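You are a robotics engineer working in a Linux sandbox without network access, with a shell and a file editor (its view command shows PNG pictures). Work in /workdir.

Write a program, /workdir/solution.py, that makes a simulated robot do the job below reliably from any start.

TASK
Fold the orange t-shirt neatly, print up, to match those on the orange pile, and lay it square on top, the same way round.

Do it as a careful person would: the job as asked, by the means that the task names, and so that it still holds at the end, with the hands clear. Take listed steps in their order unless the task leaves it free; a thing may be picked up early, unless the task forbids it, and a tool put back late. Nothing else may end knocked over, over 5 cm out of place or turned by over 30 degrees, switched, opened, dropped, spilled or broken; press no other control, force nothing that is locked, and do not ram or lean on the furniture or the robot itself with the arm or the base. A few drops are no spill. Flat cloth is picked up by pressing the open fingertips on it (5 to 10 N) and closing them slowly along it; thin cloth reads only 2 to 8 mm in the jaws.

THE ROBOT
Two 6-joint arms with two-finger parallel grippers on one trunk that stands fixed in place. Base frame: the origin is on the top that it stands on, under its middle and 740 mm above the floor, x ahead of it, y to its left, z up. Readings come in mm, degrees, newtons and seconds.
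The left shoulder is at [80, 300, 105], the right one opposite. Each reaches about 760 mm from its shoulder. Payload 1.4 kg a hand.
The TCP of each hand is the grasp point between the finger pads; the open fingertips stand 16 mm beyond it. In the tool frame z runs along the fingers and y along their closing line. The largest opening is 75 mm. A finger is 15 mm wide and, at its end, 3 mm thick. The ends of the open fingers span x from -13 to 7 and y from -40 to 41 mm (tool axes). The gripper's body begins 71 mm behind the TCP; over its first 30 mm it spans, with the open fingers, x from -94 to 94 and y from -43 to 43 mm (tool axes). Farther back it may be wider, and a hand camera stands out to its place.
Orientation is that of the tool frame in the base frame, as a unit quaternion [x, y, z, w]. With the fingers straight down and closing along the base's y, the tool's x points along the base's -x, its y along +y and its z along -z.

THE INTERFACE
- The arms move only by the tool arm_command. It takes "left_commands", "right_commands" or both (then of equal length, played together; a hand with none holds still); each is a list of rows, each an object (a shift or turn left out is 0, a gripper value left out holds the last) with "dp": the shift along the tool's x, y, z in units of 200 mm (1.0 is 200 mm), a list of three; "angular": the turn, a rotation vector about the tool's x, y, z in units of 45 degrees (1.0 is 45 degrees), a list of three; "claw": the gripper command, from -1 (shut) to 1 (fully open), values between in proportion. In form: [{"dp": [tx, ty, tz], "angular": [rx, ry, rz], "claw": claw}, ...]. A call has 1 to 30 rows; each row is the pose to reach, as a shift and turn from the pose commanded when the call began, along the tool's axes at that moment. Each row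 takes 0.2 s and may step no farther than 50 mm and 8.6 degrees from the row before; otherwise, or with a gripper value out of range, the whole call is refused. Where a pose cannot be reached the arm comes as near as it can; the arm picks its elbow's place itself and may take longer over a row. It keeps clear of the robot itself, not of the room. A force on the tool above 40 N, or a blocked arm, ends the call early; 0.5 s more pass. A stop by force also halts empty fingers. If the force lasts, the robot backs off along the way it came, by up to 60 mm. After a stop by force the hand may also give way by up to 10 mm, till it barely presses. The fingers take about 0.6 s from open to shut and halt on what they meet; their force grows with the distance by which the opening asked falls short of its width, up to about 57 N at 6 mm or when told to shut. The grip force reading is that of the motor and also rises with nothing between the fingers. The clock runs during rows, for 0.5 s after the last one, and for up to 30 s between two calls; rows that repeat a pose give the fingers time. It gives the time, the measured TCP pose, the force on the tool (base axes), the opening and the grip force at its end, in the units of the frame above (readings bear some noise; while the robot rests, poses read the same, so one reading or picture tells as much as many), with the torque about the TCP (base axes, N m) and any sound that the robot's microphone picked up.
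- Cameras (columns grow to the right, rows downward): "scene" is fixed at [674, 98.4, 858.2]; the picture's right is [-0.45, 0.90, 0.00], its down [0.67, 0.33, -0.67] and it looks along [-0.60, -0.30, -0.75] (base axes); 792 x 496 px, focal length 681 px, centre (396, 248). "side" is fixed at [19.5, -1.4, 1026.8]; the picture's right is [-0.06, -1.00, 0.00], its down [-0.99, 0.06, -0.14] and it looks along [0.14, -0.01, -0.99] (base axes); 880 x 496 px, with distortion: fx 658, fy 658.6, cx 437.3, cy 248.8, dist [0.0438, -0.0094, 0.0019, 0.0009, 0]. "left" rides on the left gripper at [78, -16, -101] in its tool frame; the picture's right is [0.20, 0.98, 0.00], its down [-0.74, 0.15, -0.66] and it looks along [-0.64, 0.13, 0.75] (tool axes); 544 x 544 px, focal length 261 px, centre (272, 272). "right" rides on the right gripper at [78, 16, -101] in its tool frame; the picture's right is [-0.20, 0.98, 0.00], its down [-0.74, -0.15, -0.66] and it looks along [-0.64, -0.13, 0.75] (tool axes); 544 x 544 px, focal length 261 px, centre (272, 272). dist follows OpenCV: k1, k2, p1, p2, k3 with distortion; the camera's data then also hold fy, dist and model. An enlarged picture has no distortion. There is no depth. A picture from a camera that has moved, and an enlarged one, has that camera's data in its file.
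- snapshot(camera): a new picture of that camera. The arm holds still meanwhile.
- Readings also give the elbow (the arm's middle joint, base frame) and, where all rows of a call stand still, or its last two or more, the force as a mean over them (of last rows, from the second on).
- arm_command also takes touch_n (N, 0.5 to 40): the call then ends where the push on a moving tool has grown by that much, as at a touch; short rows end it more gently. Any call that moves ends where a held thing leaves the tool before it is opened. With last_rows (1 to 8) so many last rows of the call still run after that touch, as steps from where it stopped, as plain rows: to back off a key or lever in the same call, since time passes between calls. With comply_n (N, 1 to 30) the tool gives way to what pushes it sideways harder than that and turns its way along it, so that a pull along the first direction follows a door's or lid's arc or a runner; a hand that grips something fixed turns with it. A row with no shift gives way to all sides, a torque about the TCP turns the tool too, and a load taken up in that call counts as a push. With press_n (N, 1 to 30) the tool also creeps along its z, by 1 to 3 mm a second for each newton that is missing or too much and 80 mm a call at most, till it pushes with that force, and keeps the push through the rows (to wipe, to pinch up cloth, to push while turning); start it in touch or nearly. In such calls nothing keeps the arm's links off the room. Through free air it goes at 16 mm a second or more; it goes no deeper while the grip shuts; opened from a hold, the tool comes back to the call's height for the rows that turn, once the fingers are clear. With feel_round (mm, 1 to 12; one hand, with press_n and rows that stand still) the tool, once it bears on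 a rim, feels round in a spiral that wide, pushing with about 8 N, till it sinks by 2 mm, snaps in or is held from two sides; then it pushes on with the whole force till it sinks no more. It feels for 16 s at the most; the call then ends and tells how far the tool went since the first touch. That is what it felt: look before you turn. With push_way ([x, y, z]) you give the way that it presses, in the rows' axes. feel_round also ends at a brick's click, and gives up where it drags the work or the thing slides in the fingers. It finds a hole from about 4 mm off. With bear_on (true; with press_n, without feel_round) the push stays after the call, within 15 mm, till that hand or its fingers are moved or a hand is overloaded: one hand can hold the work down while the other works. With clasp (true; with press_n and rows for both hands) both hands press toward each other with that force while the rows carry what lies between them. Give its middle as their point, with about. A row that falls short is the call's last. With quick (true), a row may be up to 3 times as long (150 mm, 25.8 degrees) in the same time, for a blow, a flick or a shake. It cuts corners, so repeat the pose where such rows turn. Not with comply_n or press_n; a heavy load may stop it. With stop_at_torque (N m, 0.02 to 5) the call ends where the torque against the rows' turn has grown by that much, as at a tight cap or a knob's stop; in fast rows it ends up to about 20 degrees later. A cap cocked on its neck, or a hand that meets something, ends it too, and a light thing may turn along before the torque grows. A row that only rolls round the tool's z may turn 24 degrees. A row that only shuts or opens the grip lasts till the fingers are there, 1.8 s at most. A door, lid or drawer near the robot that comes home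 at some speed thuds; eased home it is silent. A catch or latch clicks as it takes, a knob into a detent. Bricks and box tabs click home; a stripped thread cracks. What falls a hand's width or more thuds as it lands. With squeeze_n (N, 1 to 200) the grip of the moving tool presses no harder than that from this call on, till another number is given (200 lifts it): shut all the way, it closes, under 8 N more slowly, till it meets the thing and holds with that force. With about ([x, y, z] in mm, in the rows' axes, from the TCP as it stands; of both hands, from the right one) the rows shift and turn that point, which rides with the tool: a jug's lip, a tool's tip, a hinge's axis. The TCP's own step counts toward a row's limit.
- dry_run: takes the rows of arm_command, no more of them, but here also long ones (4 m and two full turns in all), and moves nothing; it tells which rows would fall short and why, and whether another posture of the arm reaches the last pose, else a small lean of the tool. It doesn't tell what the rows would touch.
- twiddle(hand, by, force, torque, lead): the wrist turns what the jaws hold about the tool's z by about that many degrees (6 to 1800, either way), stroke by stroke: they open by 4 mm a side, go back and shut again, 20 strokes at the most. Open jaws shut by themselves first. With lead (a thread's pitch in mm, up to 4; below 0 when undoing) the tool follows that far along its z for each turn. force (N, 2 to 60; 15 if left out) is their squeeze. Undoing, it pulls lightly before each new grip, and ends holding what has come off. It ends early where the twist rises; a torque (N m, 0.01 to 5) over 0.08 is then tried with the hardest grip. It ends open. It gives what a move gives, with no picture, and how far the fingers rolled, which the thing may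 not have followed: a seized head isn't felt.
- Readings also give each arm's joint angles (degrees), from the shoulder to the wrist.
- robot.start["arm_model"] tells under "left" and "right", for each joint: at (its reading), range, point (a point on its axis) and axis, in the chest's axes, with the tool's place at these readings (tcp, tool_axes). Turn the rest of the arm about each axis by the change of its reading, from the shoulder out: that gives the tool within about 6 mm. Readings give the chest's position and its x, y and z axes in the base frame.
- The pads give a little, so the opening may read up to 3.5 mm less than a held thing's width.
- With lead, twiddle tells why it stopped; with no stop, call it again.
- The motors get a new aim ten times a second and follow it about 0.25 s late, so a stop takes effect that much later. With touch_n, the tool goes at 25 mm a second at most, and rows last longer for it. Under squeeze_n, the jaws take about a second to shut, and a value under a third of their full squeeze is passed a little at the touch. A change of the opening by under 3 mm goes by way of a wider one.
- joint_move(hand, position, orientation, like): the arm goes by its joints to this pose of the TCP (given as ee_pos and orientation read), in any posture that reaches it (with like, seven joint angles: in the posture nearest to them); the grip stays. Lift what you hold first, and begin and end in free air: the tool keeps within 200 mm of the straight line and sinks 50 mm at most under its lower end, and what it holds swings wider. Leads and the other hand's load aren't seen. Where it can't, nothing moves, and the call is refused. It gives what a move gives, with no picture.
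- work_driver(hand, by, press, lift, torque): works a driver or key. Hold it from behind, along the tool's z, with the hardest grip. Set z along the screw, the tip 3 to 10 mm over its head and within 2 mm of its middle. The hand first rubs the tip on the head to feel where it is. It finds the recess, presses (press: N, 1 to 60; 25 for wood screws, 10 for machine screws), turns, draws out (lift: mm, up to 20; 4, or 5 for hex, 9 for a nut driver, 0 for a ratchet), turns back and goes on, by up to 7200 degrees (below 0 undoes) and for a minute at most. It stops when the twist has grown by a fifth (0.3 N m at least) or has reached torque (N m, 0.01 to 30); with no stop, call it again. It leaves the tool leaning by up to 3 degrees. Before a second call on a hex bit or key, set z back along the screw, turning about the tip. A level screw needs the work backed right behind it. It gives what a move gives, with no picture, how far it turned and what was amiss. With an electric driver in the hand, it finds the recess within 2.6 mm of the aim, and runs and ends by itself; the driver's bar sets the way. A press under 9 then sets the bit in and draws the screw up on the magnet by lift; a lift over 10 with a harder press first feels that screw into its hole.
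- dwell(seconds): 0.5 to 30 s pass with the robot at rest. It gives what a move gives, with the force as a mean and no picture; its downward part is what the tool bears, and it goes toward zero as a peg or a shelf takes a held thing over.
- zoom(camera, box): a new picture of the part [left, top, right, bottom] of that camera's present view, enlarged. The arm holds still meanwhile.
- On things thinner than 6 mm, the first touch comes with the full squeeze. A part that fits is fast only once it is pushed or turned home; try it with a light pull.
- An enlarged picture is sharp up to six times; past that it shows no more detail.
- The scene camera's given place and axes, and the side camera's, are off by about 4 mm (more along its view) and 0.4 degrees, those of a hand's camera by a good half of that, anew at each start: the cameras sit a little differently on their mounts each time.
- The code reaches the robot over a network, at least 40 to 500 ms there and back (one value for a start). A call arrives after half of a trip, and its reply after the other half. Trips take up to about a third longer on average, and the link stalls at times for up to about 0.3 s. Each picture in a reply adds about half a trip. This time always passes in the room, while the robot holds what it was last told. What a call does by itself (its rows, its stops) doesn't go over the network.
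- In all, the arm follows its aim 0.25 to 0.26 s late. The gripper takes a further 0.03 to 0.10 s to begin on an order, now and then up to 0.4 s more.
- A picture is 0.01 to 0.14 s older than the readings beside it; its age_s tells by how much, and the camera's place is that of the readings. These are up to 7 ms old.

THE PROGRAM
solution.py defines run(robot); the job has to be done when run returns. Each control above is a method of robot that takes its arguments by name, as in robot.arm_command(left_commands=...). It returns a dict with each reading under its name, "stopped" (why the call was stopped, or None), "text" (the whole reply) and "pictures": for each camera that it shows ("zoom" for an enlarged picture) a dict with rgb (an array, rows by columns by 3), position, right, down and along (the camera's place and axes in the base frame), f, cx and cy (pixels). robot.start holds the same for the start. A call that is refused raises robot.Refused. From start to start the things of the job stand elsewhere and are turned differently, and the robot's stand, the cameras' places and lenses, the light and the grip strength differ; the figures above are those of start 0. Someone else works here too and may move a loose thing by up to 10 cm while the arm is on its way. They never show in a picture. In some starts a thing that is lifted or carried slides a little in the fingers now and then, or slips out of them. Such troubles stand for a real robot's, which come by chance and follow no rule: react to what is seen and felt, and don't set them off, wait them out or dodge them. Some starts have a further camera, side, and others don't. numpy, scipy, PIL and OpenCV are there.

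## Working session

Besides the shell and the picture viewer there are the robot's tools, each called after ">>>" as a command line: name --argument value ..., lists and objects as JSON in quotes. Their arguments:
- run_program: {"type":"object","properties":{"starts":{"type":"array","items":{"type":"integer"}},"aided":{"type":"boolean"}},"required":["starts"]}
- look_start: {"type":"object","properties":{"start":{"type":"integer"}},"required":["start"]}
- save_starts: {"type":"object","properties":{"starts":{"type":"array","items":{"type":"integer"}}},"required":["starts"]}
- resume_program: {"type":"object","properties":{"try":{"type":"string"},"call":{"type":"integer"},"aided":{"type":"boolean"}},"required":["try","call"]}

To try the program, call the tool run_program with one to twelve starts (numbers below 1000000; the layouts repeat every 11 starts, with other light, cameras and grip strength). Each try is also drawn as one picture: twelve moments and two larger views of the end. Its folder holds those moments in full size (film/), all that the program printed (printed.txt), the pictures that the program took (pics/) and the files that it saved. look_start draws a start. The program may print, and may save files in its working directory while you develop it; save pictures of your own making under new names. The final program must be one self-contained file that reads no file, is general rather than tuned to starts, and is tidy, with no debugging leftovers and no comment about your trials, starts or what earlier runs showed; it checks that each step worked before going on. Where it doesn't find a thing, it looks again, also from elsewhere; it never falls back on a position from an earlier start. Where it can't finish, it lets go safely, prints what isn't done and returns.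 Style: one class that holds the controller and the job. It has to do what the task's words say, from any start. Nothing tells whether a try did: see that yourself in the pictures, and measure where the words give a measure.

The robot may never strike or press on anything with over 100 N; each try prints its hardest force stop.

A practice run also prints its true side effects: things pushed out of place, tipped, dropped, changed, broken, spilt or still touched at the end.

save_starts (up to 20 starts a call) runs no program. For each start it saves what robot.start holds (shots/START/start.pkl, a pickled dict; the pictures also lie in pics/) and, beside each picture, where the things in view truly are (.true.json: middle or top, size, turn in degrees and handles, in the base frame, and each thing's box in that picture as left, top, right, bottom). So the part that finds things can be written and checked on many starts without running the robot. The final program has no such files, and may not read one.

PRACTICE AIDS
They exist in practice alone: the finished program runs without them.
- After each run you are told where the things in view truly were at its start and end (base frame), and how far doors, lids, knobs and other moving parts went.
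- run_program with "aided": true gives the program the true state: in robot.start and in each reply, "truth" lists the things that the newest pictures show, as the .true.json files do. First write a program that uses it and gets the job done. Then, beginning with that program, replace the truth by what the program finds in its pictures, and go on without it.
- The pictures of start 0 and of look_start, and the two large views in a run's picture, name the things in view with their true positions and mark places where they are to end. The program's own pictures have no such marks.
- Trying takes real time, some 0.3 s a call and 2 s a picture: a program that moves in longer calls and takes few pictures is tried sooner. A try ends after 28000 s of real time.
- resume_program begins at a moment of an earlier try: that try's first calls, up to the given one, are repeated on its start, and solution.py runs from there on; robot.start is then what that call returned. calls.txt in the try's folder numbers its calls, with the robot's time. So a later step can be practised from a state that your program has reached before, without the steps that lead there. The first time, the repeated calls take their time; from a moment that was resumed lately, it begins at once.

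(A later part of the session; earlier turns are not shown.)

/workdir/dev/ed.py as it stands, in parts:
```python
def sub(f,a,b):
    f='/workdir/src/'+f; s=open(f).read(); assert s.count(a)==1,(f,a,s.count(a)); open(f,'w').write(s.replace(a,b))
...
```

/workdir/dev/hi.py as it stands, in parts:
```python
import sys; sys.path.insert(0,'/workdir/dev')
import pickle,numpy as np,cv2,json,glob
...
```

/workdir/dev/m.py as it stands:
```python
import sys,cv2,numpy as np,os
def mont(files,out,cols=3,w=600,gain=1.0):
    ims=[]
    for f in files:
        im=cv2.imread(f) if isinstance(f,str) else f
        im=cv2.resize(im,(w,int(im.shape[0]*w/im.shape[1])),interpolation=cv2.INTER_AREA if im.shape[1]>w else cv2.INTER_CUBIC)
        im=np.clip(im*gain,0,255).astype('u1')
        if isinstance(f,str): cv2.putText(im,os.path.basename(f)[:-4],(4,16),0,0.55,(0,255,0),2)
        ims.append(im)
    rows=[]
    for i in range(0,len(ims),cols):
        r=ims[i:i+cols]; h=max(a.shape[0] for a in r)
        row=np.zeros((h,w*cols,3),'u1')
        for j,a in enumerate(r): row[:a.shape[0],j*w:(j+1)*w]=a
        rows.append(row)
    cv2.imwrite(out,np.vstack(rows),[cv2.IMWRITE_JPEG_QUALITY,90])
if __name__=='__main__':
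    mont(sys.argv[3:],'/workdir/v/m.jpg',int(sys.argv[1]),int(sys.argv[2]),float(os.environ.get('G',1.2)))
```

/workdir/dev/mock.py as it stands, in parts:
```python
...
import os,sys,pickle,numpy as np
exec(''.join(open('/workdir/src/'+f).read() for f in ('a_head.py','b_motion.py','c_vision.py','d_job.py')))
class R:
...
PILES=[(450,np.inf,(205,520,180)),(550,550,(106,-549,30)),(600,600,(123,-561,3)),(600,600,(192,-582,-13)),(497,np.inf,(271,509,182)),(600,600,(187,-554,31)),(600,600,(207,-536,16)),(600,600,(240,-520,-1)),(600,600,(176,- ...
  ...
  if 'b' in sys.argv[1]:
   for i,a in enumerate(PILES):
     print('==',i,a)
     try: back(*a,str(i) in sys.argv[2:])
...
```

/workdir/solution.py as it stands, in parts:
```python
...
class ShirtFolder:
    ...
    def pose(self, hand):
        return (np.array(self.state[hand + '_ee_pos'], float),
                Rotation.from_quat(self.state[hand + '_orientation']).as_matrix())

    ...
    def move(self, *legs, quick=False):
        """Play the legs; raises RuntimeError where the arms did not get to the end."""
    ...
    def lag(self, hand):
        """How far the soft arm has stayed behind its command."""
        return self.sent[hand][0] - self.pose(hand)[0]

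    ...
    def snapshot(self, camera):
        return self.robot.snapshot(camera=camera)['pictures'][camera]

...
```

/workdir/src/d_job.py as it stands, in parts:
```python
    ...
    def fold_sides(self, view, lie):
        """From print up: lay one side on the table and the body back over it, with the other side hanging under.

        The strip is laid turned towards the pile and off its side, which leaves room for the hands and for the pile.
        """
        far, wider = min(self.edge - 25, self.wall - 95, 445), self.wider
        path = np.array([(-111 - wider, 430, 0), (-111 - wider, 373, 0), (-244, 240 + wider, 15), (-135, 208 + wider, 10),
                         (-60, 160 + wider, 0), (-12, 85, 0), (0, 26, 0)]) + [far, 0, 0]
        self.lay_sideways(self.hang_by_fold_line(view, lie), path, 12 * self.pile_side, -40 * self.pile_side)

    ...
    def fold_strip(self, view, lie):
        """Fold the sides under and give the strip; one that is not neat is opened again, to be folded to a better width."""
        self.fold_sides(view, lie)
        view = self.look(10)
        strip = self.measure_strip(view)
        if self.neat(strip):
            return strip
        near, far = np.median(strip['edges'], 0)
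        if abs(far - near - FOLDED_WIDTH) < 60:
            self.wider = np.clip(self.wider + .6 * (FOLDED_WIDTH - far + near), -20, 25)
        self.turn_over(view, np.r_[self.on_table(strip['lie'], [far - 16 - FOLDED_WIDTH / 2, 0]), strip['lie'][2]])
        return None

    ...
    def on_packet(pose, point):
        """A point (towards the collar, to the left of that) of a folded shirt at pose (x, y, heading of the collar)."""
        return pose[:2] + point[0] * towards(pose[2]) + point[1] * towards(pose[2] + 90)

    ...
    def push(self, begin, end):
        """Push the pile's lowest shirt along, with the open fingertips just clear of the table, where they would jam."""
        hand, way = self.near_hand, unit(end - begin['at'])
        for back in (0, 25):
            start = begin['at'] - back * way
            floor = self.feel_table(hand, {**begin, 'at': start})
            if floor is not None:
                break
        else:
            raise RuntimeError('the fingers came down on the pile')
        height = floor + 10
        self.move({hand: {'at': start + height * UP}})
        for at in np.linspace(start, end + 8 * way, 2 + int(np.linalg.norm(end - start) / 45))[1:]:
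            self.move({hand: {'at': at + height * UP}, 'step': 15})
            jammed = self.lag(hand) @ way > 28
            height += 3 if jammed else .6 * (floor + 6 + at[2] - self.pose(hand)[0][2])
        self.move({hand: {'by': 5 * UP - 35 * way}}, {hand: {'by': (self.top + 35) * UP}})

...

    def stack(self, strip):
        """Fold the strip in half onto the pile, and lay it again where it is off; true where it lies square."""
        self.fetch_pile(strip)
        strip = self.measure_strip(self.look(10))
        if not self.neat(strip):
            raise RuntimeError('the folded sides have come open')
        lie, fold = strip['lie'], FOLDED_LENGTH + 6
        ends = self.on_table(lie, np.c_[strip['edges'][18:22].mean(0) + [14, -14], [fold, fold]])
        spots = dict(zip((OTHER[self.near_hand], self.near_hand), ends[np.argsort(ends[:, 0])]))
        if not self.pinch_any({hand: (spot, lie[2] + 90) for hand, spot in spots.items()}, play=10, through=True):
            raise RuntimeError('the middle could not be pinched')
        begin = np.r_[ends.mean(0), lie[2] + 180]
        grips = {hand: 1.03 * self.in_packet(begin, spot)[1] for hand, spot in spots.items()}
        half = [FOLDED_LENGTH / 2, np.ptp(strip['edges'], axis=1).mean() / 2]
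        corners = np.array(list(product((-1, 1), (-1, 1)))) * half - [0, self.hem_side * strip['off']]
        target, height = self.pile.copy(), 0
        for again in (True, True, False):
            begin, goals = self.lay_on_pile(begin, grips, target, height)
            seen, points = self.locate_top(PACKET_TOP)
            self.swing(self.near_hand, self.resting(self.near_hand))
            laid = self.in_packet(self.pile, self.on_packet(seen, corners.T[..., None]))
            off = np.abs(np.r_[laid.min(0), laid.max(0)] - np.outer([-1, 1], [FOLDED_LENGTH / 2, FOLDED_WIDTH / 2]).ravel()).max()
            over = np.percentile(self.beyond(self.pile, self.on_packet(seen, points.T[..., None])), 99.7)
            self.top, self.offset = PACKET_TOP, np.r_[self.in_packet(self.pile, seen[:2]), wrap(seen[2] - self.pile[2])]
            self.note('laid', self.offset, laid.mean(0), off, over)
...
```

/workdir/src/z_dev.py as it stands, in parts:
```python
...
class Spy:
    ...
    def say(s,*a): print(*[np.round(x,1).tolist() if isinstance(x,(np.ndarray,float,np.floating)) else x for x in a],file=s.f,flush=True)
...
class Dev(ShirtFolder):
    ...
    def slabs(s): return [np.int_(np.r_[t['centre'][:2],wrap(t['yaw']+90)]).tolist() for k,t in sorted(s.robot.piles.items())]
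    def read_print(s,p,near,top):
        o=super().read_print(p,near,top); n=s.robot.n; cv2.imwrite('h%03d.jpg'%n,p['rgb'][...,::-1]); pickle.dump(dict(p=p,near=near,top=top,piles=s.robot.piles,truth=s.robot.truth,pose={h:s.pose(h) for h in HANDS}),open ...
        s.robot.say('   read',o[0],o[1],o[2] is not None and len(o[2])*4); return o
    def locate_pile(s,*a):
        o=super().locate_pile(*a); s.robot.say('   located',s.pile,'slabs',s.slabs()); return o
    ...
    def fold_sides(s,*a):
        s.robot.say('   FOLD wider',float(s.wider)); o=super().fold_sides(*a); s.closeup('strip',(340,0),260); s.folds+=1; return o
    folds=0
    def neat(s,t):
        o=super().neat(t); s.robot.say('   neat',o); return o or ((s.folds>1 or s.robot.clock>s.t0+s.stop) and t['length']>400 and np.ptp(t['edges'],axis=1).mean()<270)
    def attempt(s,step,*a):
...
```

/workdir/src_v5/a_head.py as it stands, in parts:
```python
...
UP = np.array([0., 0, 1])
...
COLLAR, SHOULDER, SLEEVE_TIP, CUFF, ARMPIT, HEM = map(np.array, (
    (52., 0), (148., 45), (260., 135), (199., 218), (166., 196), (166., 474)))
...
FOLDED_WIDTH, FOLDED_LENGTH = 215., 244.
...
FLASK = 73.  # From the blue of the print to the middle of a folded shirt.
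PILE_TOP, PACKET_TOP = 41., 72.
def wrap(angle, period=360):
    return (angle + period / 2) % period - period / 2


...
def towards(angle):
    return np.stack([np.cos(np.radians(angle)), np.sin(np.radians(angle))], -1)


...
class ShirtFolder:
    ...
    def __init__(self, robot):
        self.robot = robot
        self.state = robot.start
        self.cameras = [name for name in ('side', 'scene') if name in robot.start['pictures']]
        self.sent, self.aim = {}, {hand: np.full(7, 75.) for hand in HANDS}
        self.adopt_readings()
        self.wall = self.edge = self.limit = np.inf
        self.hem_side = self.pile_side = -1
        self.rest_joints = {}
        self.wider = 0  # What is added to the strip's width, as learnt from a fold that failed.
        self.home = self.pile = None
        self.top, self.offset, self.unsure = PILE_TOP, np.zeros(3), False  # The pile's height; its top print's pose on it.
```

View /workdir/runs/018_start18/film.png

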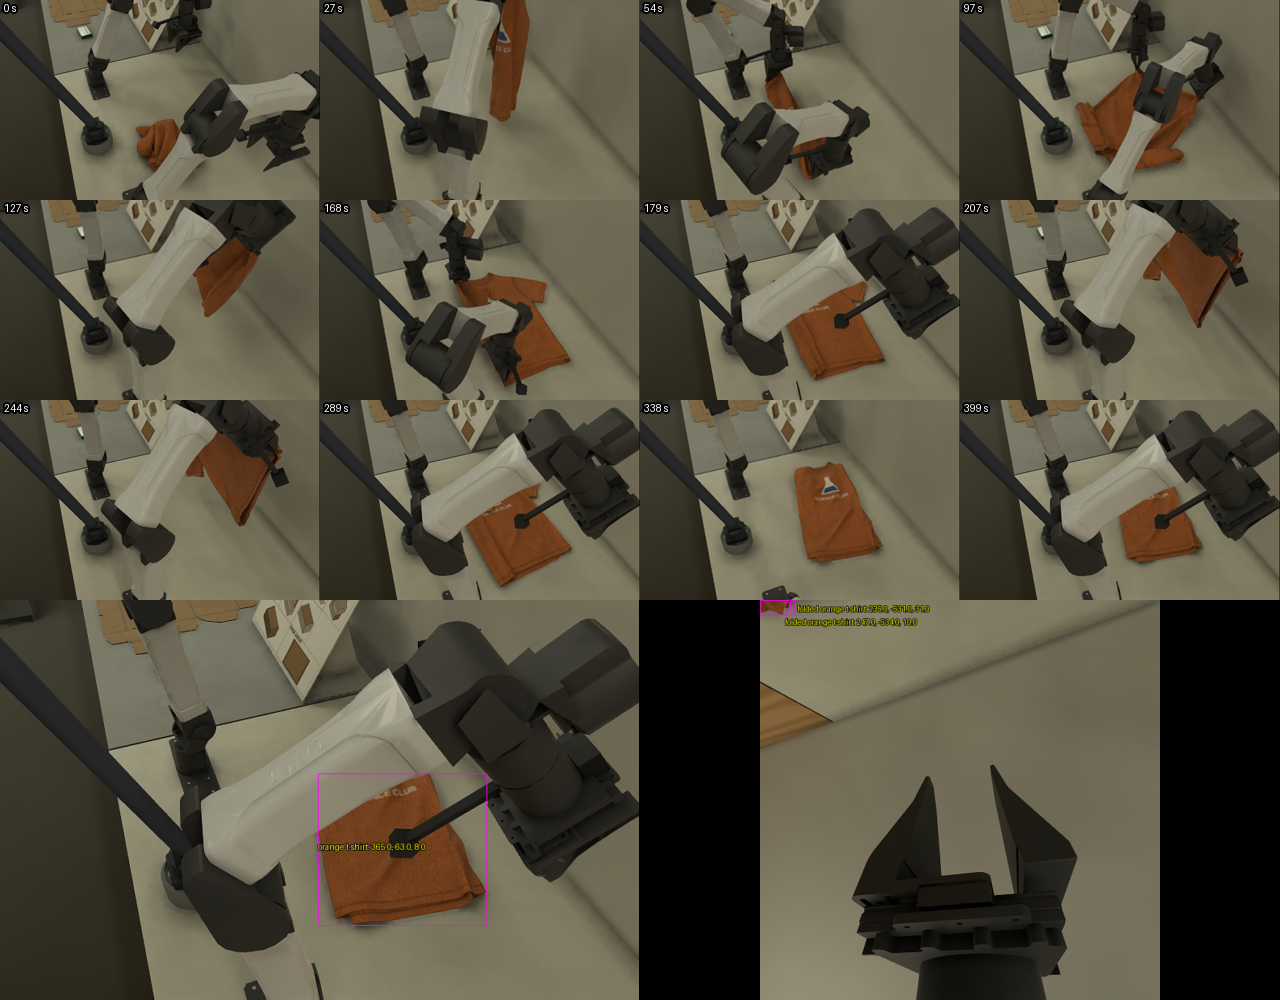

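```bash
cd /workdir; R=runs/018_start18; python3 dev/m.py 3 560 $R/v014*.png $R/z021_hang.jpg $R/z027_strip_side.jpg $R/v058*.png $R/z071_strip_side.jpg $R/z072_strip_scene.jpg
```

```text
(no output)
```

View /workdir/v/m.jpg

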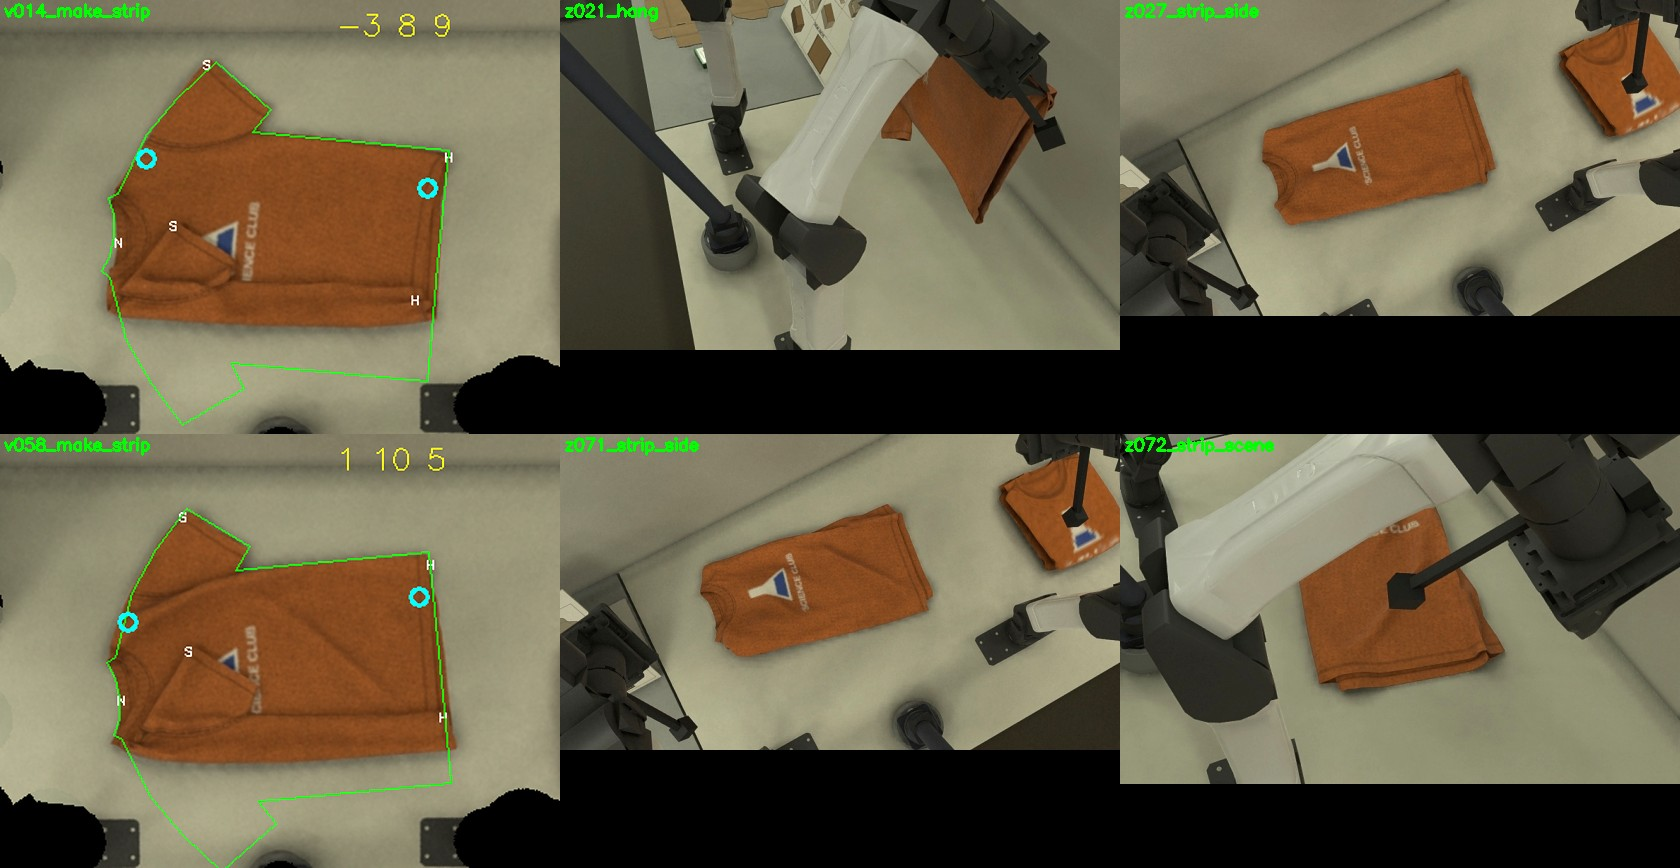

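```bash
cd /workdir; grep -n -A14 "def fold_sides" src_v4/d_job.py | cut -c1-200; grep -n -A8 "def fold_line" src_v4/d_job.py; grep -n -A14 "def fold_sides" runs/013_start18/solution.py | head -18| cut -c1-200; grep -H -A3 -B3 "   strip" runs/01[34]_start*/log.txt | grep -E "strip|  T " | cut -c6-260
```

```text
179:    def fold_sides(self, view, lie):
180-        """From print up: lay one side on the table and the body back over it, with the other side hanging under.
181-
182-        The strip is laid turned towards the pile and off its side, which leaves room for the hands and for the pile.
183-        """
184-        far, slant = min(self.edge - 25, self.wall - 95, 445), 12 * self.pile_side
185-        path = np.array([(-111, 430, 0), (-111, 373, 0), (-244, 240, 15), (-135, 208, 10), (-60, 160, 0), (-12, 85, 0),
186-                         (0, 26, 0)]) + [far, 0, 0]
187-        self.lay_sideways(self.hang_by_fold_line(view, lie), path, slant, -40 * self.pile_side)
188-        return self.measure_strip(self.look(10), [0, 0, 90 * self.hem_side + slant])
189-
190-    def measure_strip(self, view, lie):
191-        """The folded strip: its lie, its length, and per slice along it the places of its near and far edges."""
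192-        lie = np.array(lie)
193-        for _ in range(2):
112:    def fold_line(self, view, lie):
113-        """Points on the cloth along the fold line of one side, from the shoulder to the hem."""
114-        down = np.arange(-40, 560, 2.)
115-        line = self.on_table(lie, np.c_[FOLDED_WIDTH / 2 - 5 * down / HEM[1], down])
116-        line = line[self.sample(view['mask'], line, 0) > 0]
117-        if len(line) < 100:
118-            raise RuntimeError('the shirt does not lie where it was seen')
119-        return line
120-
776:    def fold_sides(self, view, lie):
777-        """From print up: lay one side on the table and the body back over it, with the other side hanging under.
778-
779-        The strip is laid turned towards the pile, which gives both hands room at its middle.
780-        """
781-        far, slant = min(self.edge - 25, self.wall - 95, 445), 12 * self.pile_side
782-        path = [(far - 71, 430), (far - 71, 373), (far - 236, 208), (far - 236, 190), (far - 25, 45), (far, 26)]
783-        self.lay_sideways(self.hang_by_fold_line(view, lie), path, slant)
784-        return self.measure_strip(self.look(10), [0, 0, 90 * self.hem_side + slant])
785-
786-    def measure_strip(self, view, lie):
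787-        """The folded strip: its lie, its length, and per slice along it the places of its near and far edges."""
788-        lie = np.array(lie)
789-        for _ in range(2):
790-            across, down = self.in_pattern(lie, view['points']).T
--
1026:    def fold_sides(s,*a):
1027-        o=super().fold_sides(*a); s.closeup('strip',(340,0),260); return o
013_start14/log.txt-   T [[289, -232, 3], [422, -232, 2], [365, 141, 5], [393, 85, 1]] [378, 233, 8] 0.5 32.0
013_start14/log.txt:   strip [421, 222, -102] 471.8 [[-80, -83, -85, -88, -90, -93, -95, -97, -97, -96], [87, 88, 87, 87, 91, 92, 93, 92, 90, 93]]
013_start16/log.txt-   T [[282, -227, 2], [363, -230, 5], [343, 150, 6], [402, 77, 10]] [386, 238, 2] 0.5 25.0
013_start16/log.txt:   strip [413, 239, -101] 478.8 [[-84, -90, -93, -95, -97, -98, -98, -96, -97, -97, -96], [89, 91, 92, 94, 95, 97, 97, 98, 98, 97, 93]]
013_start17/log.txt-   T [[277, -225, 2], [428, -232, 3], [345, 132, 12], [393, 94, 1]] [401, 227, 2] 0.5 27.0
013_start17/log.txt:   strip [422, 233, -103] 476.7 [[-78, -85, -92, -94, -97, -100, -102, -104, -105, -107, -107], [91, 92, 94, 94, 94, 93, 95, 96, 100, 111, 122]]
013_start18/log.txt-   T [[240, -194, 2], [361, -253, 2], [365, 127, 6], [415, 94, 1]] [391, 209, 10] 0.5 38.0
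013_start18/log.txt:   strip [418, 217, -104] 470.7 [[-87, -89, -90, -91, -90, -87, -80, -87, -98, -106], [87, 86, 87, 89, 90, 90, 92, 92, 92, 93]]
013_start19/log.txt-   T [[218, -197, 2], [390, -236, 2], [383, 137, 2], [241, 131, 1]] [413, 229, 2] 0.6 46.0
013_start19/log.txt:   strip [389, 228, -98] 458.0 [[-63, -132, -143, -121, -110, -126, -127, -123, -123, -118], [130, 127, 123, 118, 118, 119, 121, 119, 122, 128]]
```

```bash
cd /workdir; grep -H -A16 "   push" runs/017_start18/log.txt | cut -c20-170 | head -60; grep -c "passed its limit" runs/01[567]*/log.txt
```

```text
g.txt:   push 69 122 skew -20 lean 5 from [228.6, -536.4, 0.0]
g.txt-#13 feel_table/swing 4 t=25/16 r[171, -687, 104] F[0, 9, -3] w75.0 
g.txt-#14 feel_table/feel_table 4 t=26/17 r[172, -686, 51] F[-1, 2, 1] w75.0 
g.txt-#15 feel_table/feel_table 1 t=27/17 r[172, -688, 48] F[0, 0, 2] w75.0 
g.txt-#16 feel_table/feel_table 2 t=28/18 r[171, -686, 22] F[0, -1, 1] w75.0 
g.txt-   floor 6.1
g.txt-#17 push/push 1 t=29/18 r[172, -687, 26] F[-1, 7, -1] w75.0 
g.txt-#18 push/push 3 t=31/19 r[182, -648, 25] F[1, -7, 0] w75.0 
g.txt-#19 push/push 3 t=32/20 r[197, -615, 30] F[1, -7, 1] w75.0 
g.txt-#20 push/push 3 t=34/22 r[212, -581, 32] F[1, -7, 7] w75.0 
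g.txt-#21 push/push 3 t=35/24 r[229, -545, 30] F[1, -5, 1] w75.0 
g.txt-#22 push/push 3 t=36/25 r[222, -572, 92] F[0, 0, -2] w75.0 
g.txt-#23 overlook/swing 9 t=39/27 r[214, -456, 259] F[0, -1, 2] w75.0 
g.txt-   read [252.0, -441.0, 5.0] 37944 slabs [[271, -416, 5], [261, -412, 9]]
g.txt-#25 locate_pile/swing 13 t=43/29 r[198, -465, 106] F[0, 0, 2] w75.0 
g.txt-   located [256.7, -430.3, 5.2] slabs [[271, -416, 5], [261, -412, 9]]
g.txt-   route [312.0, -330.0, 0.0]
g.txt:   push 62 114 skew -33 lean 5 from [256.7, -430.3, 5.2]
g.txt-#27 feel_table/swing 6 t=45/31 r[177, -576, 101] F[-1, 6, -1] w75.0 
g.txt-#28 feel_table/feel_table 4 t=47/31 r[177, -576, 50] F[0, 0, 2] w75.0 
g.txt-#29 feel_table/feel_table 1 t=48/32 r[178, -579, 45] F[0, 0, 2] w75.0 
g.txt-#30 feel_table/feel_table 2 t=49/32 r[177, -578, 19] F[0, 0, 2] w75.0 
g.txt-   floor 3.1
g.txt-#31 push/push 1 t=50/33 r[176, -576, 20] F[0, 3, -2] w75.0 
g.txt-#32 push/push 3 t=51/34 r[192, -547, 25] F[1, -6, 2] w75.0 
g.txt-#33 push/push 3 t=53/35 r[213, -519, 29] F[0, -6, 5] w75.0 
g.txt-#34 push/push 3 t=54/36 r[234, -485, 24] F[0, -4, 2] w75.0 
g.txt-#35 push/push 3 t=55/38 r[254, -451, 23] F[1, -6, 6] w75.0 
g.txt-#36 push/push 3 t=57/40 r[242, -476, 93] F[0, 1, 0] w75.0 
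g.txt-#37 overlook/swing 8 t=59/41 r[263, -387, 261] F[0, -1, 2] w75.0 
g.txt-   read [286.0, -340.0, 8.0] 49524 slabs [[295, -317, 7], [284, -316, 12]]
g.txt-#39 locate_pile/swing 14 t=63/43 r[240, -355, 103] F[3, -2, 2] w75.0 
g.txt-   located [286.5, -325.1, 8.1] slabs [[295, -317, 7], [284, -316, 12]]
g.txt-   route [312.0, -330.0, 0.0]

g.txt:   push -104 120 skew -22 lean 5 from [286.5, -325.1, 8.1]
g.txt-#59 feel_table/swing 15 t=100/65 r[319, -179, 110] F[0, 0, 1] w75.0 
g.txt-#60 feel_table/feel_table 4 t=101/66 r[324, -176, 51] F[0, 0, 2] w75.0 
g.txt-#61 feel_table/feel_table 1 t=102/70 r[327, -174, 44] F[0, 0, 2] w75.0 
g.txt-#62 feel_table/feel_table 2 t=103/75 r[324, -175, 20] F[0, 0, 5] w75.0 
g.txt-   floor 4.8
g.txt-#63 push/push 1 t=104/79 r[323, -176, 22] F[-1, -1, -2] w75.0 
g.txt-#64 push/push 3 t=105/85 r[316, -209, 26] F[4, 3, 0] w75.0 
g.txt-#65 push/push 3 t=107/91 r[306, -249, 26] F[3, 2, 0] w75.0 
g.txt-#66 push/push 3 t=108/97 r[296, -288, 26] F[4, 3, 0] w75.0 
g.txt-#67 push/push 3 t=109/99 r[285, -329, 26] F[3, 2, 0] w75.0 
g.txt-#68 push/push 3 t=111/100 r[300, -296, 99] F[0, -1, -1] w75.0 
g.txt-#69 overlook/swing 30 t=118/103 r[198, -471, 257] F[0, -2, 4] w75.0 
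g.txt-   read None None slabs [[248, -441, -4], [234, -440, 0]]
g.txt-#71 overlook/swing 4 t=120/105 r[272, -378, 261] F[0, 0, 0] w75.0 
g.txt-   read None None slabs [[248, -441, -4], [234, -440, 0]]
runs/015_start12/log.txt:0
runs/015_start13/log.txt:0
runs/015_start14/log.txt:0
runs/015_start15/log.txt:0
runs/015_start16/log.txt:2
runs/015_start17/log.txt:0
runs/016_start11/log.txt:0
runs/016_start12/log.txt:0
runs/016_start13/log.txt:0
runs/016_start14/log.txt:0
runs/016_start15/log.txt:0
runs/016_start16/log.txt:0
runs/016_start17/log.txt:0
runs/016_start18/log.txt:0
runs/016_start19/log.txt:0
runs/016_start20/log.txt:0
runs/016_start21/log.txt:0
runs/017_start11/log.txt:0
runs/017_start12/log.txt:0
runs/017_start13/log.txt:0
runs/017_start14/log.txt:0
runs/017_start15/log.txt:0
runs/017_start16/log.txt:0
runs/017_start17/log.txt:0
runs/017_start18/log.txt:0
runs/017_start19/log.txt:0
runs/017_start20/log.txt:0
runs/017_start21/log.txt:0
```

```bash
cd /workdir; cat > /tmp/e7.py <<'EOF'
import sys; sys.path.insert(0,'/workdir/dev')
from ed import *
sub('d_job.py',"FOLDED_WIDTH / 2 - 5 * down / HEM[1]","FOLDED_WIDTH / 2 - 2 - 7 * down / HEM[1]")
sub('d_job.py',"""        far, wider = min(self.edge - 25, self.wall - 95, 445), self.wider
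        path = np.array([(-111 - wider, 430, 0), (-111 - wider, 373, 0), (-244, 240 + wider, 15), (-135, 208 + wider, 10),
                         (-60, 160 + wider, 0), (-12, 85, 0), (0, 26, 0)]) + [far, 0, 0]
""","""        far = min(self.edge - 25, self.wall - 95, 445)
        collar, hem = self.turning
        path = np.array([(-100, 430, 0), (-100, 373, 0), (-240, hem, collar - hem), (-135, hem - 28, .8 * (collar - hem)),
                         (-60, 140, 15), (-12, 75, 0), (0, 26, 0)]) + [far, 0, 0]
""")
sub('a_head.py',"        self.wider = 0  # What is added to the strip's width, as learnt from a fold that failed.\n","        self.turning = np.array([248., 212])  # The heights at which the hands turn back in folding the sides.\n")
sub('d_job.py',"""        near, far = np.median(strip['edges'], 0)
        if abs(far - near - FOLDED_WIDTH) < 60:
            self.wider = np.clip(self.wider + .6 * (FOLDED_WIDTH - far + near), -20, 25)
""","""        excess = np.median(np.ptp(strip['edges'], axis=1)[np.r_[:8, -8:0]].reshape(2, 8), 1) - FOLDED_WIDTH
        if np.abs(excess).max() < 50:
            self.turning -= .5 * excess
        far = np.median(strip['edges'][:, 1])
""")
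sub('d_job.py',"""        for at in np.linspace(start, end + 8 * way, 2 + int(np.linalg.norm(end - start) / 45))[1:]:
            self.move({hand: {'at': at + height * UP}, 'step': 15})
            jammed = self.lag(hand) @ way > 28
            height += 3 if jammed else .6 * (floor + 6 + at[2] - self.pose(hand)[0][2])
""","""        with suppress(RuntimeError):  # A stroke that is stopped is made up for by the next one.
            for at in np.linspace(start, end + 8 * way, 2 + int(np.linalg.norm(end - start) / 45))[1:]:
                self.move({hand: {'at': at + height * UP}, 'step': 15})
                jammed = self.lag(hand) @ way > 28
                height = max(height + (3 if jammed else .5 * (floor + 6 + at[2] - self.pose(hand)[0][2])), floor + 8)
""")
sub('d_job.py',"""        target, height = self.pile.copy(), 0
""","""        target, height = self.sight_pile(), 0
""")
sub('d_job.py',"""    def stack(self, strip):""","""    def sight_pile(self):
        \"\"\"The pile's pose by a camera that also placed the strip, so that its errors and the arms' own cancel.\"\"\"
        expected = self.on_packet(self.pile, (-FLASK, 0))
        for camera in self.cameras:
            flask, collar, _ = self.read_print(self.snapshot(camera), expected, PILE_TOP)
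            if collar is not None and np.linalg.norm(flask - expected) < 45 and abs(wrap(collar - self.pile[2])) < 8:
                collar = self.pile[2] + wrap(collar - self.pile[2]) / 2
                return np.r_[flask + FLASK * towards(collar), collar]
        return self.pile.copy()

    def stack(self, strip):""")
sub('z_dev.py',"s.robot.say('   FOLD wider',float(s.wider))","s.robot.say('   FOLD',s.turning)")
sub('z_dev.py',"s.folds>1","s.folds>0")
sub('z_dev.py',"    def locate_pile(s,*a):","""    def sight_pile(s):
        o=super().sight_pile(); s.robot.say('   sighted',o,'by hand',s.pile,'slabs',s.slabs()); return o
    def locate_pile(s,*a):""")
sub('z_dev.py',"n=s.robot.n; cv2.imwrite('h%03d.jpg'","n=s.robot.n; cv2.imwrite('h%03d.jpg'")
EOF
python3 /tmp/e7.py; python3 dev/mock.py f | grep -v '^  ' | grep -E "ERR|Error|==" ; python3 - <<'EOF'
import re
s=open('/workdir/dev/mock.py').read().replace("for i,a in enumerate(PILES):","for i,a in enumerate(PILES):\n     if os.environ.get('ONLY') and str(i) not in os.environ['ONLY'].split(): continue")
open('/workdir/dev/mock.py','w').write(s)
EOF
ONLY="7" python3 dev/mock.py b | tail -3; cat src/{a_head,b_motion,c_vision,d_job,z_dev}.py > solution.py
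```

```text
== (600, 600) 0
== (550, 550) 0
== (450, inf) 0
== (497, inf) 0
stack True
  push -112 198 skew -21 lean 5 yaw 88 from [ 314.4 -336.    -1. ]
back True [ 240. -520.   -1.] 142.60000000000005
```

>>> resume_program --try "013_start18" --call 85 --aided true

```text
start 18: the program ran to its end; ended at 366 s after 114 calls; force stops 0; side effects: none; picture: runs/019_start18/film.png
truly, at the start (base frame, mm): orange t-shirt middle [207.0, -116.0, 30.0], its own corners (two of the hem, then the upper outer ends) [[134.0, -82.0, 2.0], [191.0, -142.0, 4.0], [180.0, -198.0, 1.0], [169.0, -19.0, 1.0]], the middle of its top edge [301.0, -158.0, 9.0], 18% lying open; folded orange t-shirt middle [248.0, -518.0, 10.0], turned -93.0 degrees; folded orange t-shirt middle [240.0, -520.0, 31.0], turned -91.0 degrees
truly, at the end (base frame, mm): orange t-shirt middle [250.0, -519.0, 48.0], its own corners (two of the hem, then the upper outer ends) [[333.0, -416.0, 37.0], [278.0, -595.0, 43.0], [306.0, -629.0, 10.0], [281.0, -482.0, 44.0]], the middle of its top edge [375.0, -479.0, 16.0], 37% lying open; folded orange t-shirt middle [240.0, -521.0, 31.0], turned -90.0 degrees
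t 365.2
Not done: the shirt does not lie square on the pile.
```

```bash
cd /workdir; R=runs/019_start18; cut -c1-330 $R/log.txt | grep -v "push/push\|feel_table/" | tail -n +16; python3 dev/m.py 3 560 $R/z*strip_side.jpg $R/z*lay*side.jpg $R/z*lay*scene.jpg $R/z*laid*side.jpg $R/z*end*side.jpg; ls $R/*.jpg
```

```text
#21 hang_up/hang_up 4 t=207/67 l[383, 230, 447] F[-1, -2, -6] w3.4 r[389, -224, 451] F[0, 1, -6] w2.8 
   span 469.9
#23 fold_sides/lay_sideways 29 t=214/97 l[488, 234, 39] F[0, -1, 2] w3.1 r[392, -200, 37] F[0, 1, 1] w2.8 
#24 lay_sideways/release 5 t=216/105 l[497, 238, 81] F[-3, 0, -2] w45.1 r[395, -202, 72] F[0, 1, -2] w44.8 
#26 release/travel 20 t=221/110 l[323, 346, 363] F[2, 0, 3] w45.1 r[324, -346, 353] F[0, 0, -4] w44.8 
   T [[229, -151, 2], [413, -200, 2], [436, 158, 1], [342, 163, 1]] [402, 265, 2] 0.6 30.0
   look fold_strip area 107216 print 1062
   strip [413.7, 273.6, -104.1] 473.2 off -1.1 w 230.1 [[-108, -111, -110, -112, -114, -115, -118, -118, -117, -118], [108, 111, 112, 113, 112, 111, 115, 117, 119, 120]]
   neat False
#31 overlook/swing 20 t=227/116 r[120, -505, 296] F[0, -3, 4] w75.0 
   read [138.8, -546.8] -2.1 44092
#33 locate_top/swing 15 t=231/118 r[144, -566, 106] F[0, -1, 1] w75.0 
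   read [154.4, -536.7] -1.5 30452
   located [227.3, -539.4, -2.1] slabs [[248, -518, -3], [240, -520, -1]]
   route [312.0, -355.0, -2.1]
   push 66 202 skew -21 lean 5 from [227.3, -539.4, -2.1]
   floor 1.0
#47 overlook/swing 8 t=250/132 r[251, -400, 260] F[0, -1, 3] w75.0 
   read [226.0, -368.1] 3.9 41524
#49 locate_top/swing 15 t=255/135 r[250, -371, 105] F[0, -1, 1] w75.0 
   read [227.9, -351.7] 3.8 39616
   located [300.7, -346.8, 3.9] slabs [[309, -344, 3], [299, -339, 6]]
   route [312.0, -355.0, -2.1]
#51 slide_pile/swing 8 t=258/137 r[320, -347, 362] F[-1, 0, -4] w44.8 
   T [[229, -151, 2], [413, -200, 2], [436, 158, 1], [342, 163, 1]] [402, 265, 2] 0.6 30.0
   look stack area 107232 print 1062
   strip [413.7, 273.6, -104.1] 473.6 off -1.1 w 230.0 [[-107, -111, -110, -112, -114, -115, -118, -118, -117, -118], [108, 110, 112, 113, 112, 111, 115, 117, 119, 120]]
   neat False
#55 hover/travel 12 t=262/140 l[242, 55, 81] F[0, 0, 2] w45.1 r[440, 10, 90] F[0, 0, 0] w44.8 
#56 pinch/pinch 16 t=268/163 l[251, 49, 66] F[0, 0, -3] w4.5 r[449, 15, 80] F[-7, -7, -2] w2.8 
   PINCH None ('left', [245, 58], -14, [33, -8]) ('right', [443, 8], -10, [19, -3])
   read [224.8, -338.6] 160.0 24780
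   read None None False
   sighted [300.7, -346.8, 3.9] by hand [300.7, -346.8, 3.9] slabs [[309, -344, 3], [299, -339, 6]]
#59 stack/lay_on_pile 29 t=276/194 l[373, -177, 306] F[-4, 7, -7] w4.2 r[410, -401, 298] F[0, 1, -2] w2.5 
#60 stack/lay_on_pile 10 t=279/205 l[319, -243, 241] F[-2, 7, -2] w4.2 r[330, -446, 219] F[4, -2, 3] w2.5 
   T {'name': 'orange t-shirt', 'centre': [361.0, -335.0, 102.0], 'corners': [[321.0, -467.0, 153.0], [428.0, -476.0, 8.0], [421.0, -188.0, 27.0], [325.0, -221.0, 115.0]], 'top_z': 230.0, 'own_corners': [[387.0, -222.0, 35.0], [346.0, -409.0, 43.0], [391.0, -444.0, 19.0], [346.0, -296.0, 47.0]], 'lies_open': 0.21, 'neck': [425.0
#63 stack/lay_on_pile 10 t=283/227 l[191, -249, 69] F[3, -7, 2] w3.6 r[192, -455, 78] F[3, -2, 2] w2.5 
#64 stack/lay_on_pile 1 t=284/233 l[191, -249, 70] F[2, -9, 1] w3.6 r[193, -454, 77] F[2, -3, 2] w2.5 
   T {'name': 'orange t-shirt', 'centre': [304.0, -340.0, 50.0], 'corners': [[197.0, -235.0, 36.0], [208.0, -467.0, 54.0], [419.0, -477.0, 4.0], [404.0, -197.0, 39.0]], 'top_z': 76.0, 'own_corners': [[373.0, -226.0, 39.0], [345.0, -410.0, 43.0], [383.0, -443.0, 18.0], [331.0, -298.0, 44.0]], 'lies_open': 0.36, 'neck': [422.0, -2
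#67 lay_on_pile/release 5 t=286/249 l[187, -249, 119] F[1, 0, -1] w27.7 r[197, -459, 123] F[1, 0, -2] w27.7 
#69 release/travel 23 t=292/252 l[319, 345, 359] F[-2, 0, -7] w44.5 r[322, -343, 362] F[-3, -1, -7] w44.5 
#70 overlook/swing 16 t=296/255 r[255, -394, 260] F[1, -2, 4] w74.5 
   read [280.3, -353.0] 11.2 51860
#72 overlook/swing 4 t=298/257 r[263, -387, 304] F[0, 1, 3] w74.5 
   read [280.5, -352.6] 11.0 50900
#74 locate_top/swing 15 t=302/260 r[305, -350, 140] F[0, 0, 2] w74.5 
   read [284.8, -332.1] 11.6 39880
#76 stack/swing 7 t=306/262 r[323, -344, 355] F[1, -1, -4] w44.5 
   NOTE laid [57.6, 24.8, 7.2] [57.8, 23.7] 71.1 21.5
   T {'name': 'orange t-shirt', 'centre': [306.0, -339.0, 49.0], 'corners': [[185.0, -239.0, 43.0], [206.0, -463.0, 47.0], [420.0, -477.0, 2.0], [406.0, -199.0, 35.0]], 'top_z': 75.0, 'own_corners': [[373.0, -226.0, 39.0], [345.0, -410.0, 43.0], [383.0, -443.0, 18.0], [331.0, -298.0, 44.0]], 'lies_open': 0.37, 'neck': [423.0, -2
   slabs [[309, -344, 3], [298, -342, 8]] believed [300.7, -346.8, 3.9]
   route [227.3, -539.4, -2.1]
   push -106 205 skew -19 lean 5 from [300.7, -346.8, 3.9]
   floor 4.1
#92 overlook/swing 30 t=333/345 r[149, -496, 297] F[0, -1, 3] w74.5 
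#93 overlook/swing 2 t=334/346 r[138, -499, 298] F[0, -1, 4] w74.5 
   read [171.1, -541.1] -3.1 53616
#95 locate_top/swing 15 t=338/348 r[180, -558, 138] F[0, 0, 1] w74.5 
   read [187.1, -529.9] -1.9 37236
   located [198.9, -548.0, -10.2] slabs [[309, -344, 3], [209, -529, -6]]
   route [227.3, -539.4, -2.1]
   push 4 29 skew 15 lean 5 from [198.9, -548.0, -10.2]
   floor 5.7
#106 overlook/swing 7 t=356/365 r[127, -504, 300] F[1, 0, 3] w74.5 
   read [202.2, -532.8] 1.9 53328
#108 overlook/swing 14 t=360/367 r[202, -382, 223] F[0, -1, 3] w74.5 
   read [234.6, -533.0] -6.6 48816
#110 locate_top/swing 6 t=362/369 r[247, -542, 126] F[-3, 6, -3] w74.5 
   read [224.0, -517.7] 2.4 37892
   located [234.7, -536.5, -13.7] slabs [[309, -344, 3], [240, -521, 0]]
   route [227.3, -539.4, -2.1]
#112 slide_pile/swing 10 t=365/371 r[318, -346, 358] F[-2, 0, -7] w44.5 
runs/019_start18/h011.jpg
runs/019_start18/h032.jpg
runs/019_start18/h034.jpg
runs/019_start18/h048.jpg
runs/019_start18/h050.jpg
runs/019_start18/h057.jpg
runs/019_start18/h058.jpg
runs/019_start18/h071.jpg
runs/019_start18/h073.jpg
runs/019_start18/h075.jpg
runs/019_start18/h094.jpg
runs/019_start18/h096.jpg
runs/019_start18/h107.jpg
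runs/019_start18/h109.jpg
runs/019_start18/h111.jpg
runs/019_start18/z021_hang.jpg
runs/019_start18/z027_strip_side.jpg
runs/019_start18/z028_strip_scene.jpg
runs/019_start18/z061_lay4_side.jpg
runs/019_start18/z062_lay4_scene.jpg
runs/019_start18/z065_lay1_side.jpg
runs/019_start18/z066_lay1_scene.jpg
runs/019_start18/z077_laid_side.jpg
runs/019_start18/z078_laid_scene.jpg
runs/019_start18/z113_end_side.jpg
runs/019_start18/z114_end_scene.jpg
```

View /workdir/v/m.jpg

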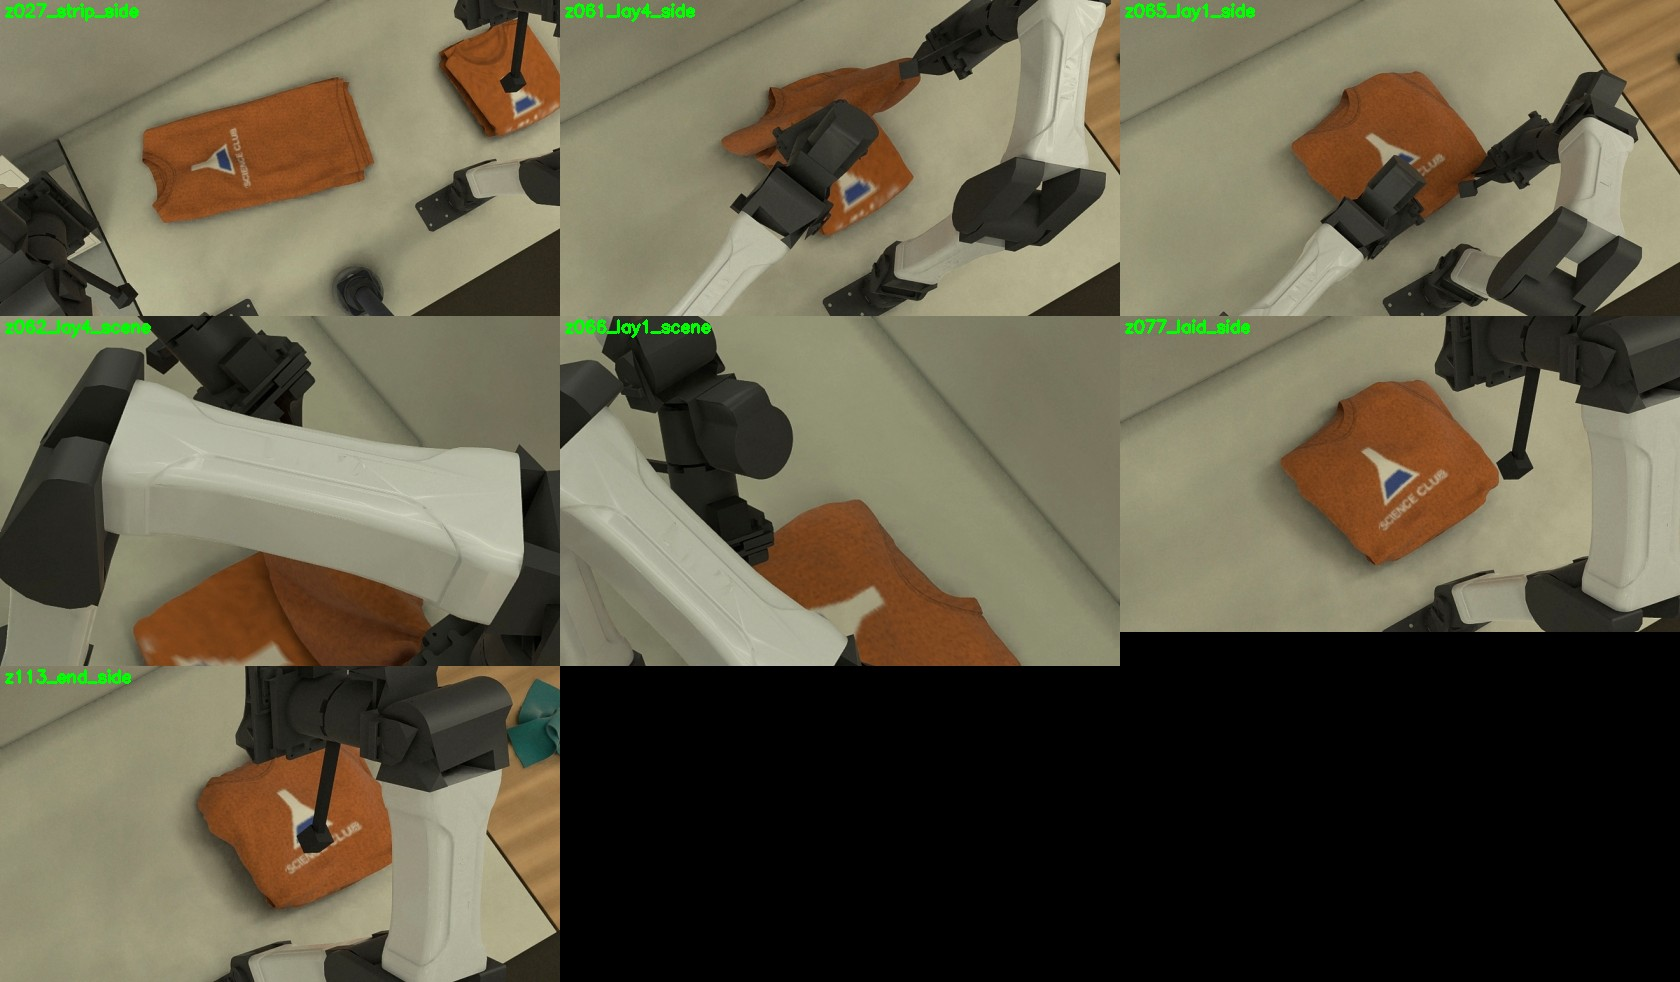

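```bash
cd /workdir; R=runs/019_start18; python3 dev/m.py 3 600 $R/h048.jpg $R/h071.jpg $R/h075.jpg $R/h094.jpg $R/h107.jpg $R/h109.jpg $R/z078*.jpg $R/z061*.jpg $R/z114*.jpg; grep "  T {" $R/log.txt | cut -c1-600
```

```text
   T {'name': 'orange t-shirt', 'centre': [361.0, -335.0, 102.0], 'corners': [[321.0, -467.0, 153.0], [428.0, -476.0, 8.0], [421.0, -188.0, 27.0], [325.0, -221.0, 115.0]], 'top_z': 230.0, 'own_corners': [[387.0, -222.0, 35.0], [346.0, -409.0, 43.0], [391.0, -444.0, 19.0], [346.0, -296.0, 47.0]], 'lies_open': 0.21, 'neck': [425.0, -270.0, 5.0]}
   T {'name': 'orange t-shirt', 'centre': [304.0, -340.0, 50.0], 'corners': [[197.0, -235.0, 36.0], [208.0, -467.0, 54.0], [419.0, -477.0, 4.0], [404.0, -197.0, 39.0]], 'top_z': 76.0, 'own_corners': [[373.0, -226.0, 39.0], [345.0, -410.0, 43.0], [383.0, -443.0, 18.0], [331.0, -298.0, 44.0]], 'lies_open': 0.36, 'neck': [422.0, -279.0, 22.0]}
   T {'name': 'orange t-shirt', 'centre': [306.0, -339.0, 49.0], 'corners': [[185.0, -239.0, 43.0], [206.0, -463.0, 47.0], [420.0, -477.0, 2.0], [406.0, -199.0, 35.0]], 'top_z': 75.0, 'own_corners': [[373.0, -226.0, 39.0], [345.0, -410.0, 43.0], [383.0, -443.0, 18.0], [331.0, -298.0, 44.0]], 'lies_open': 0.37, 'neck': [423.0, -280.0, 19.0]}
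```

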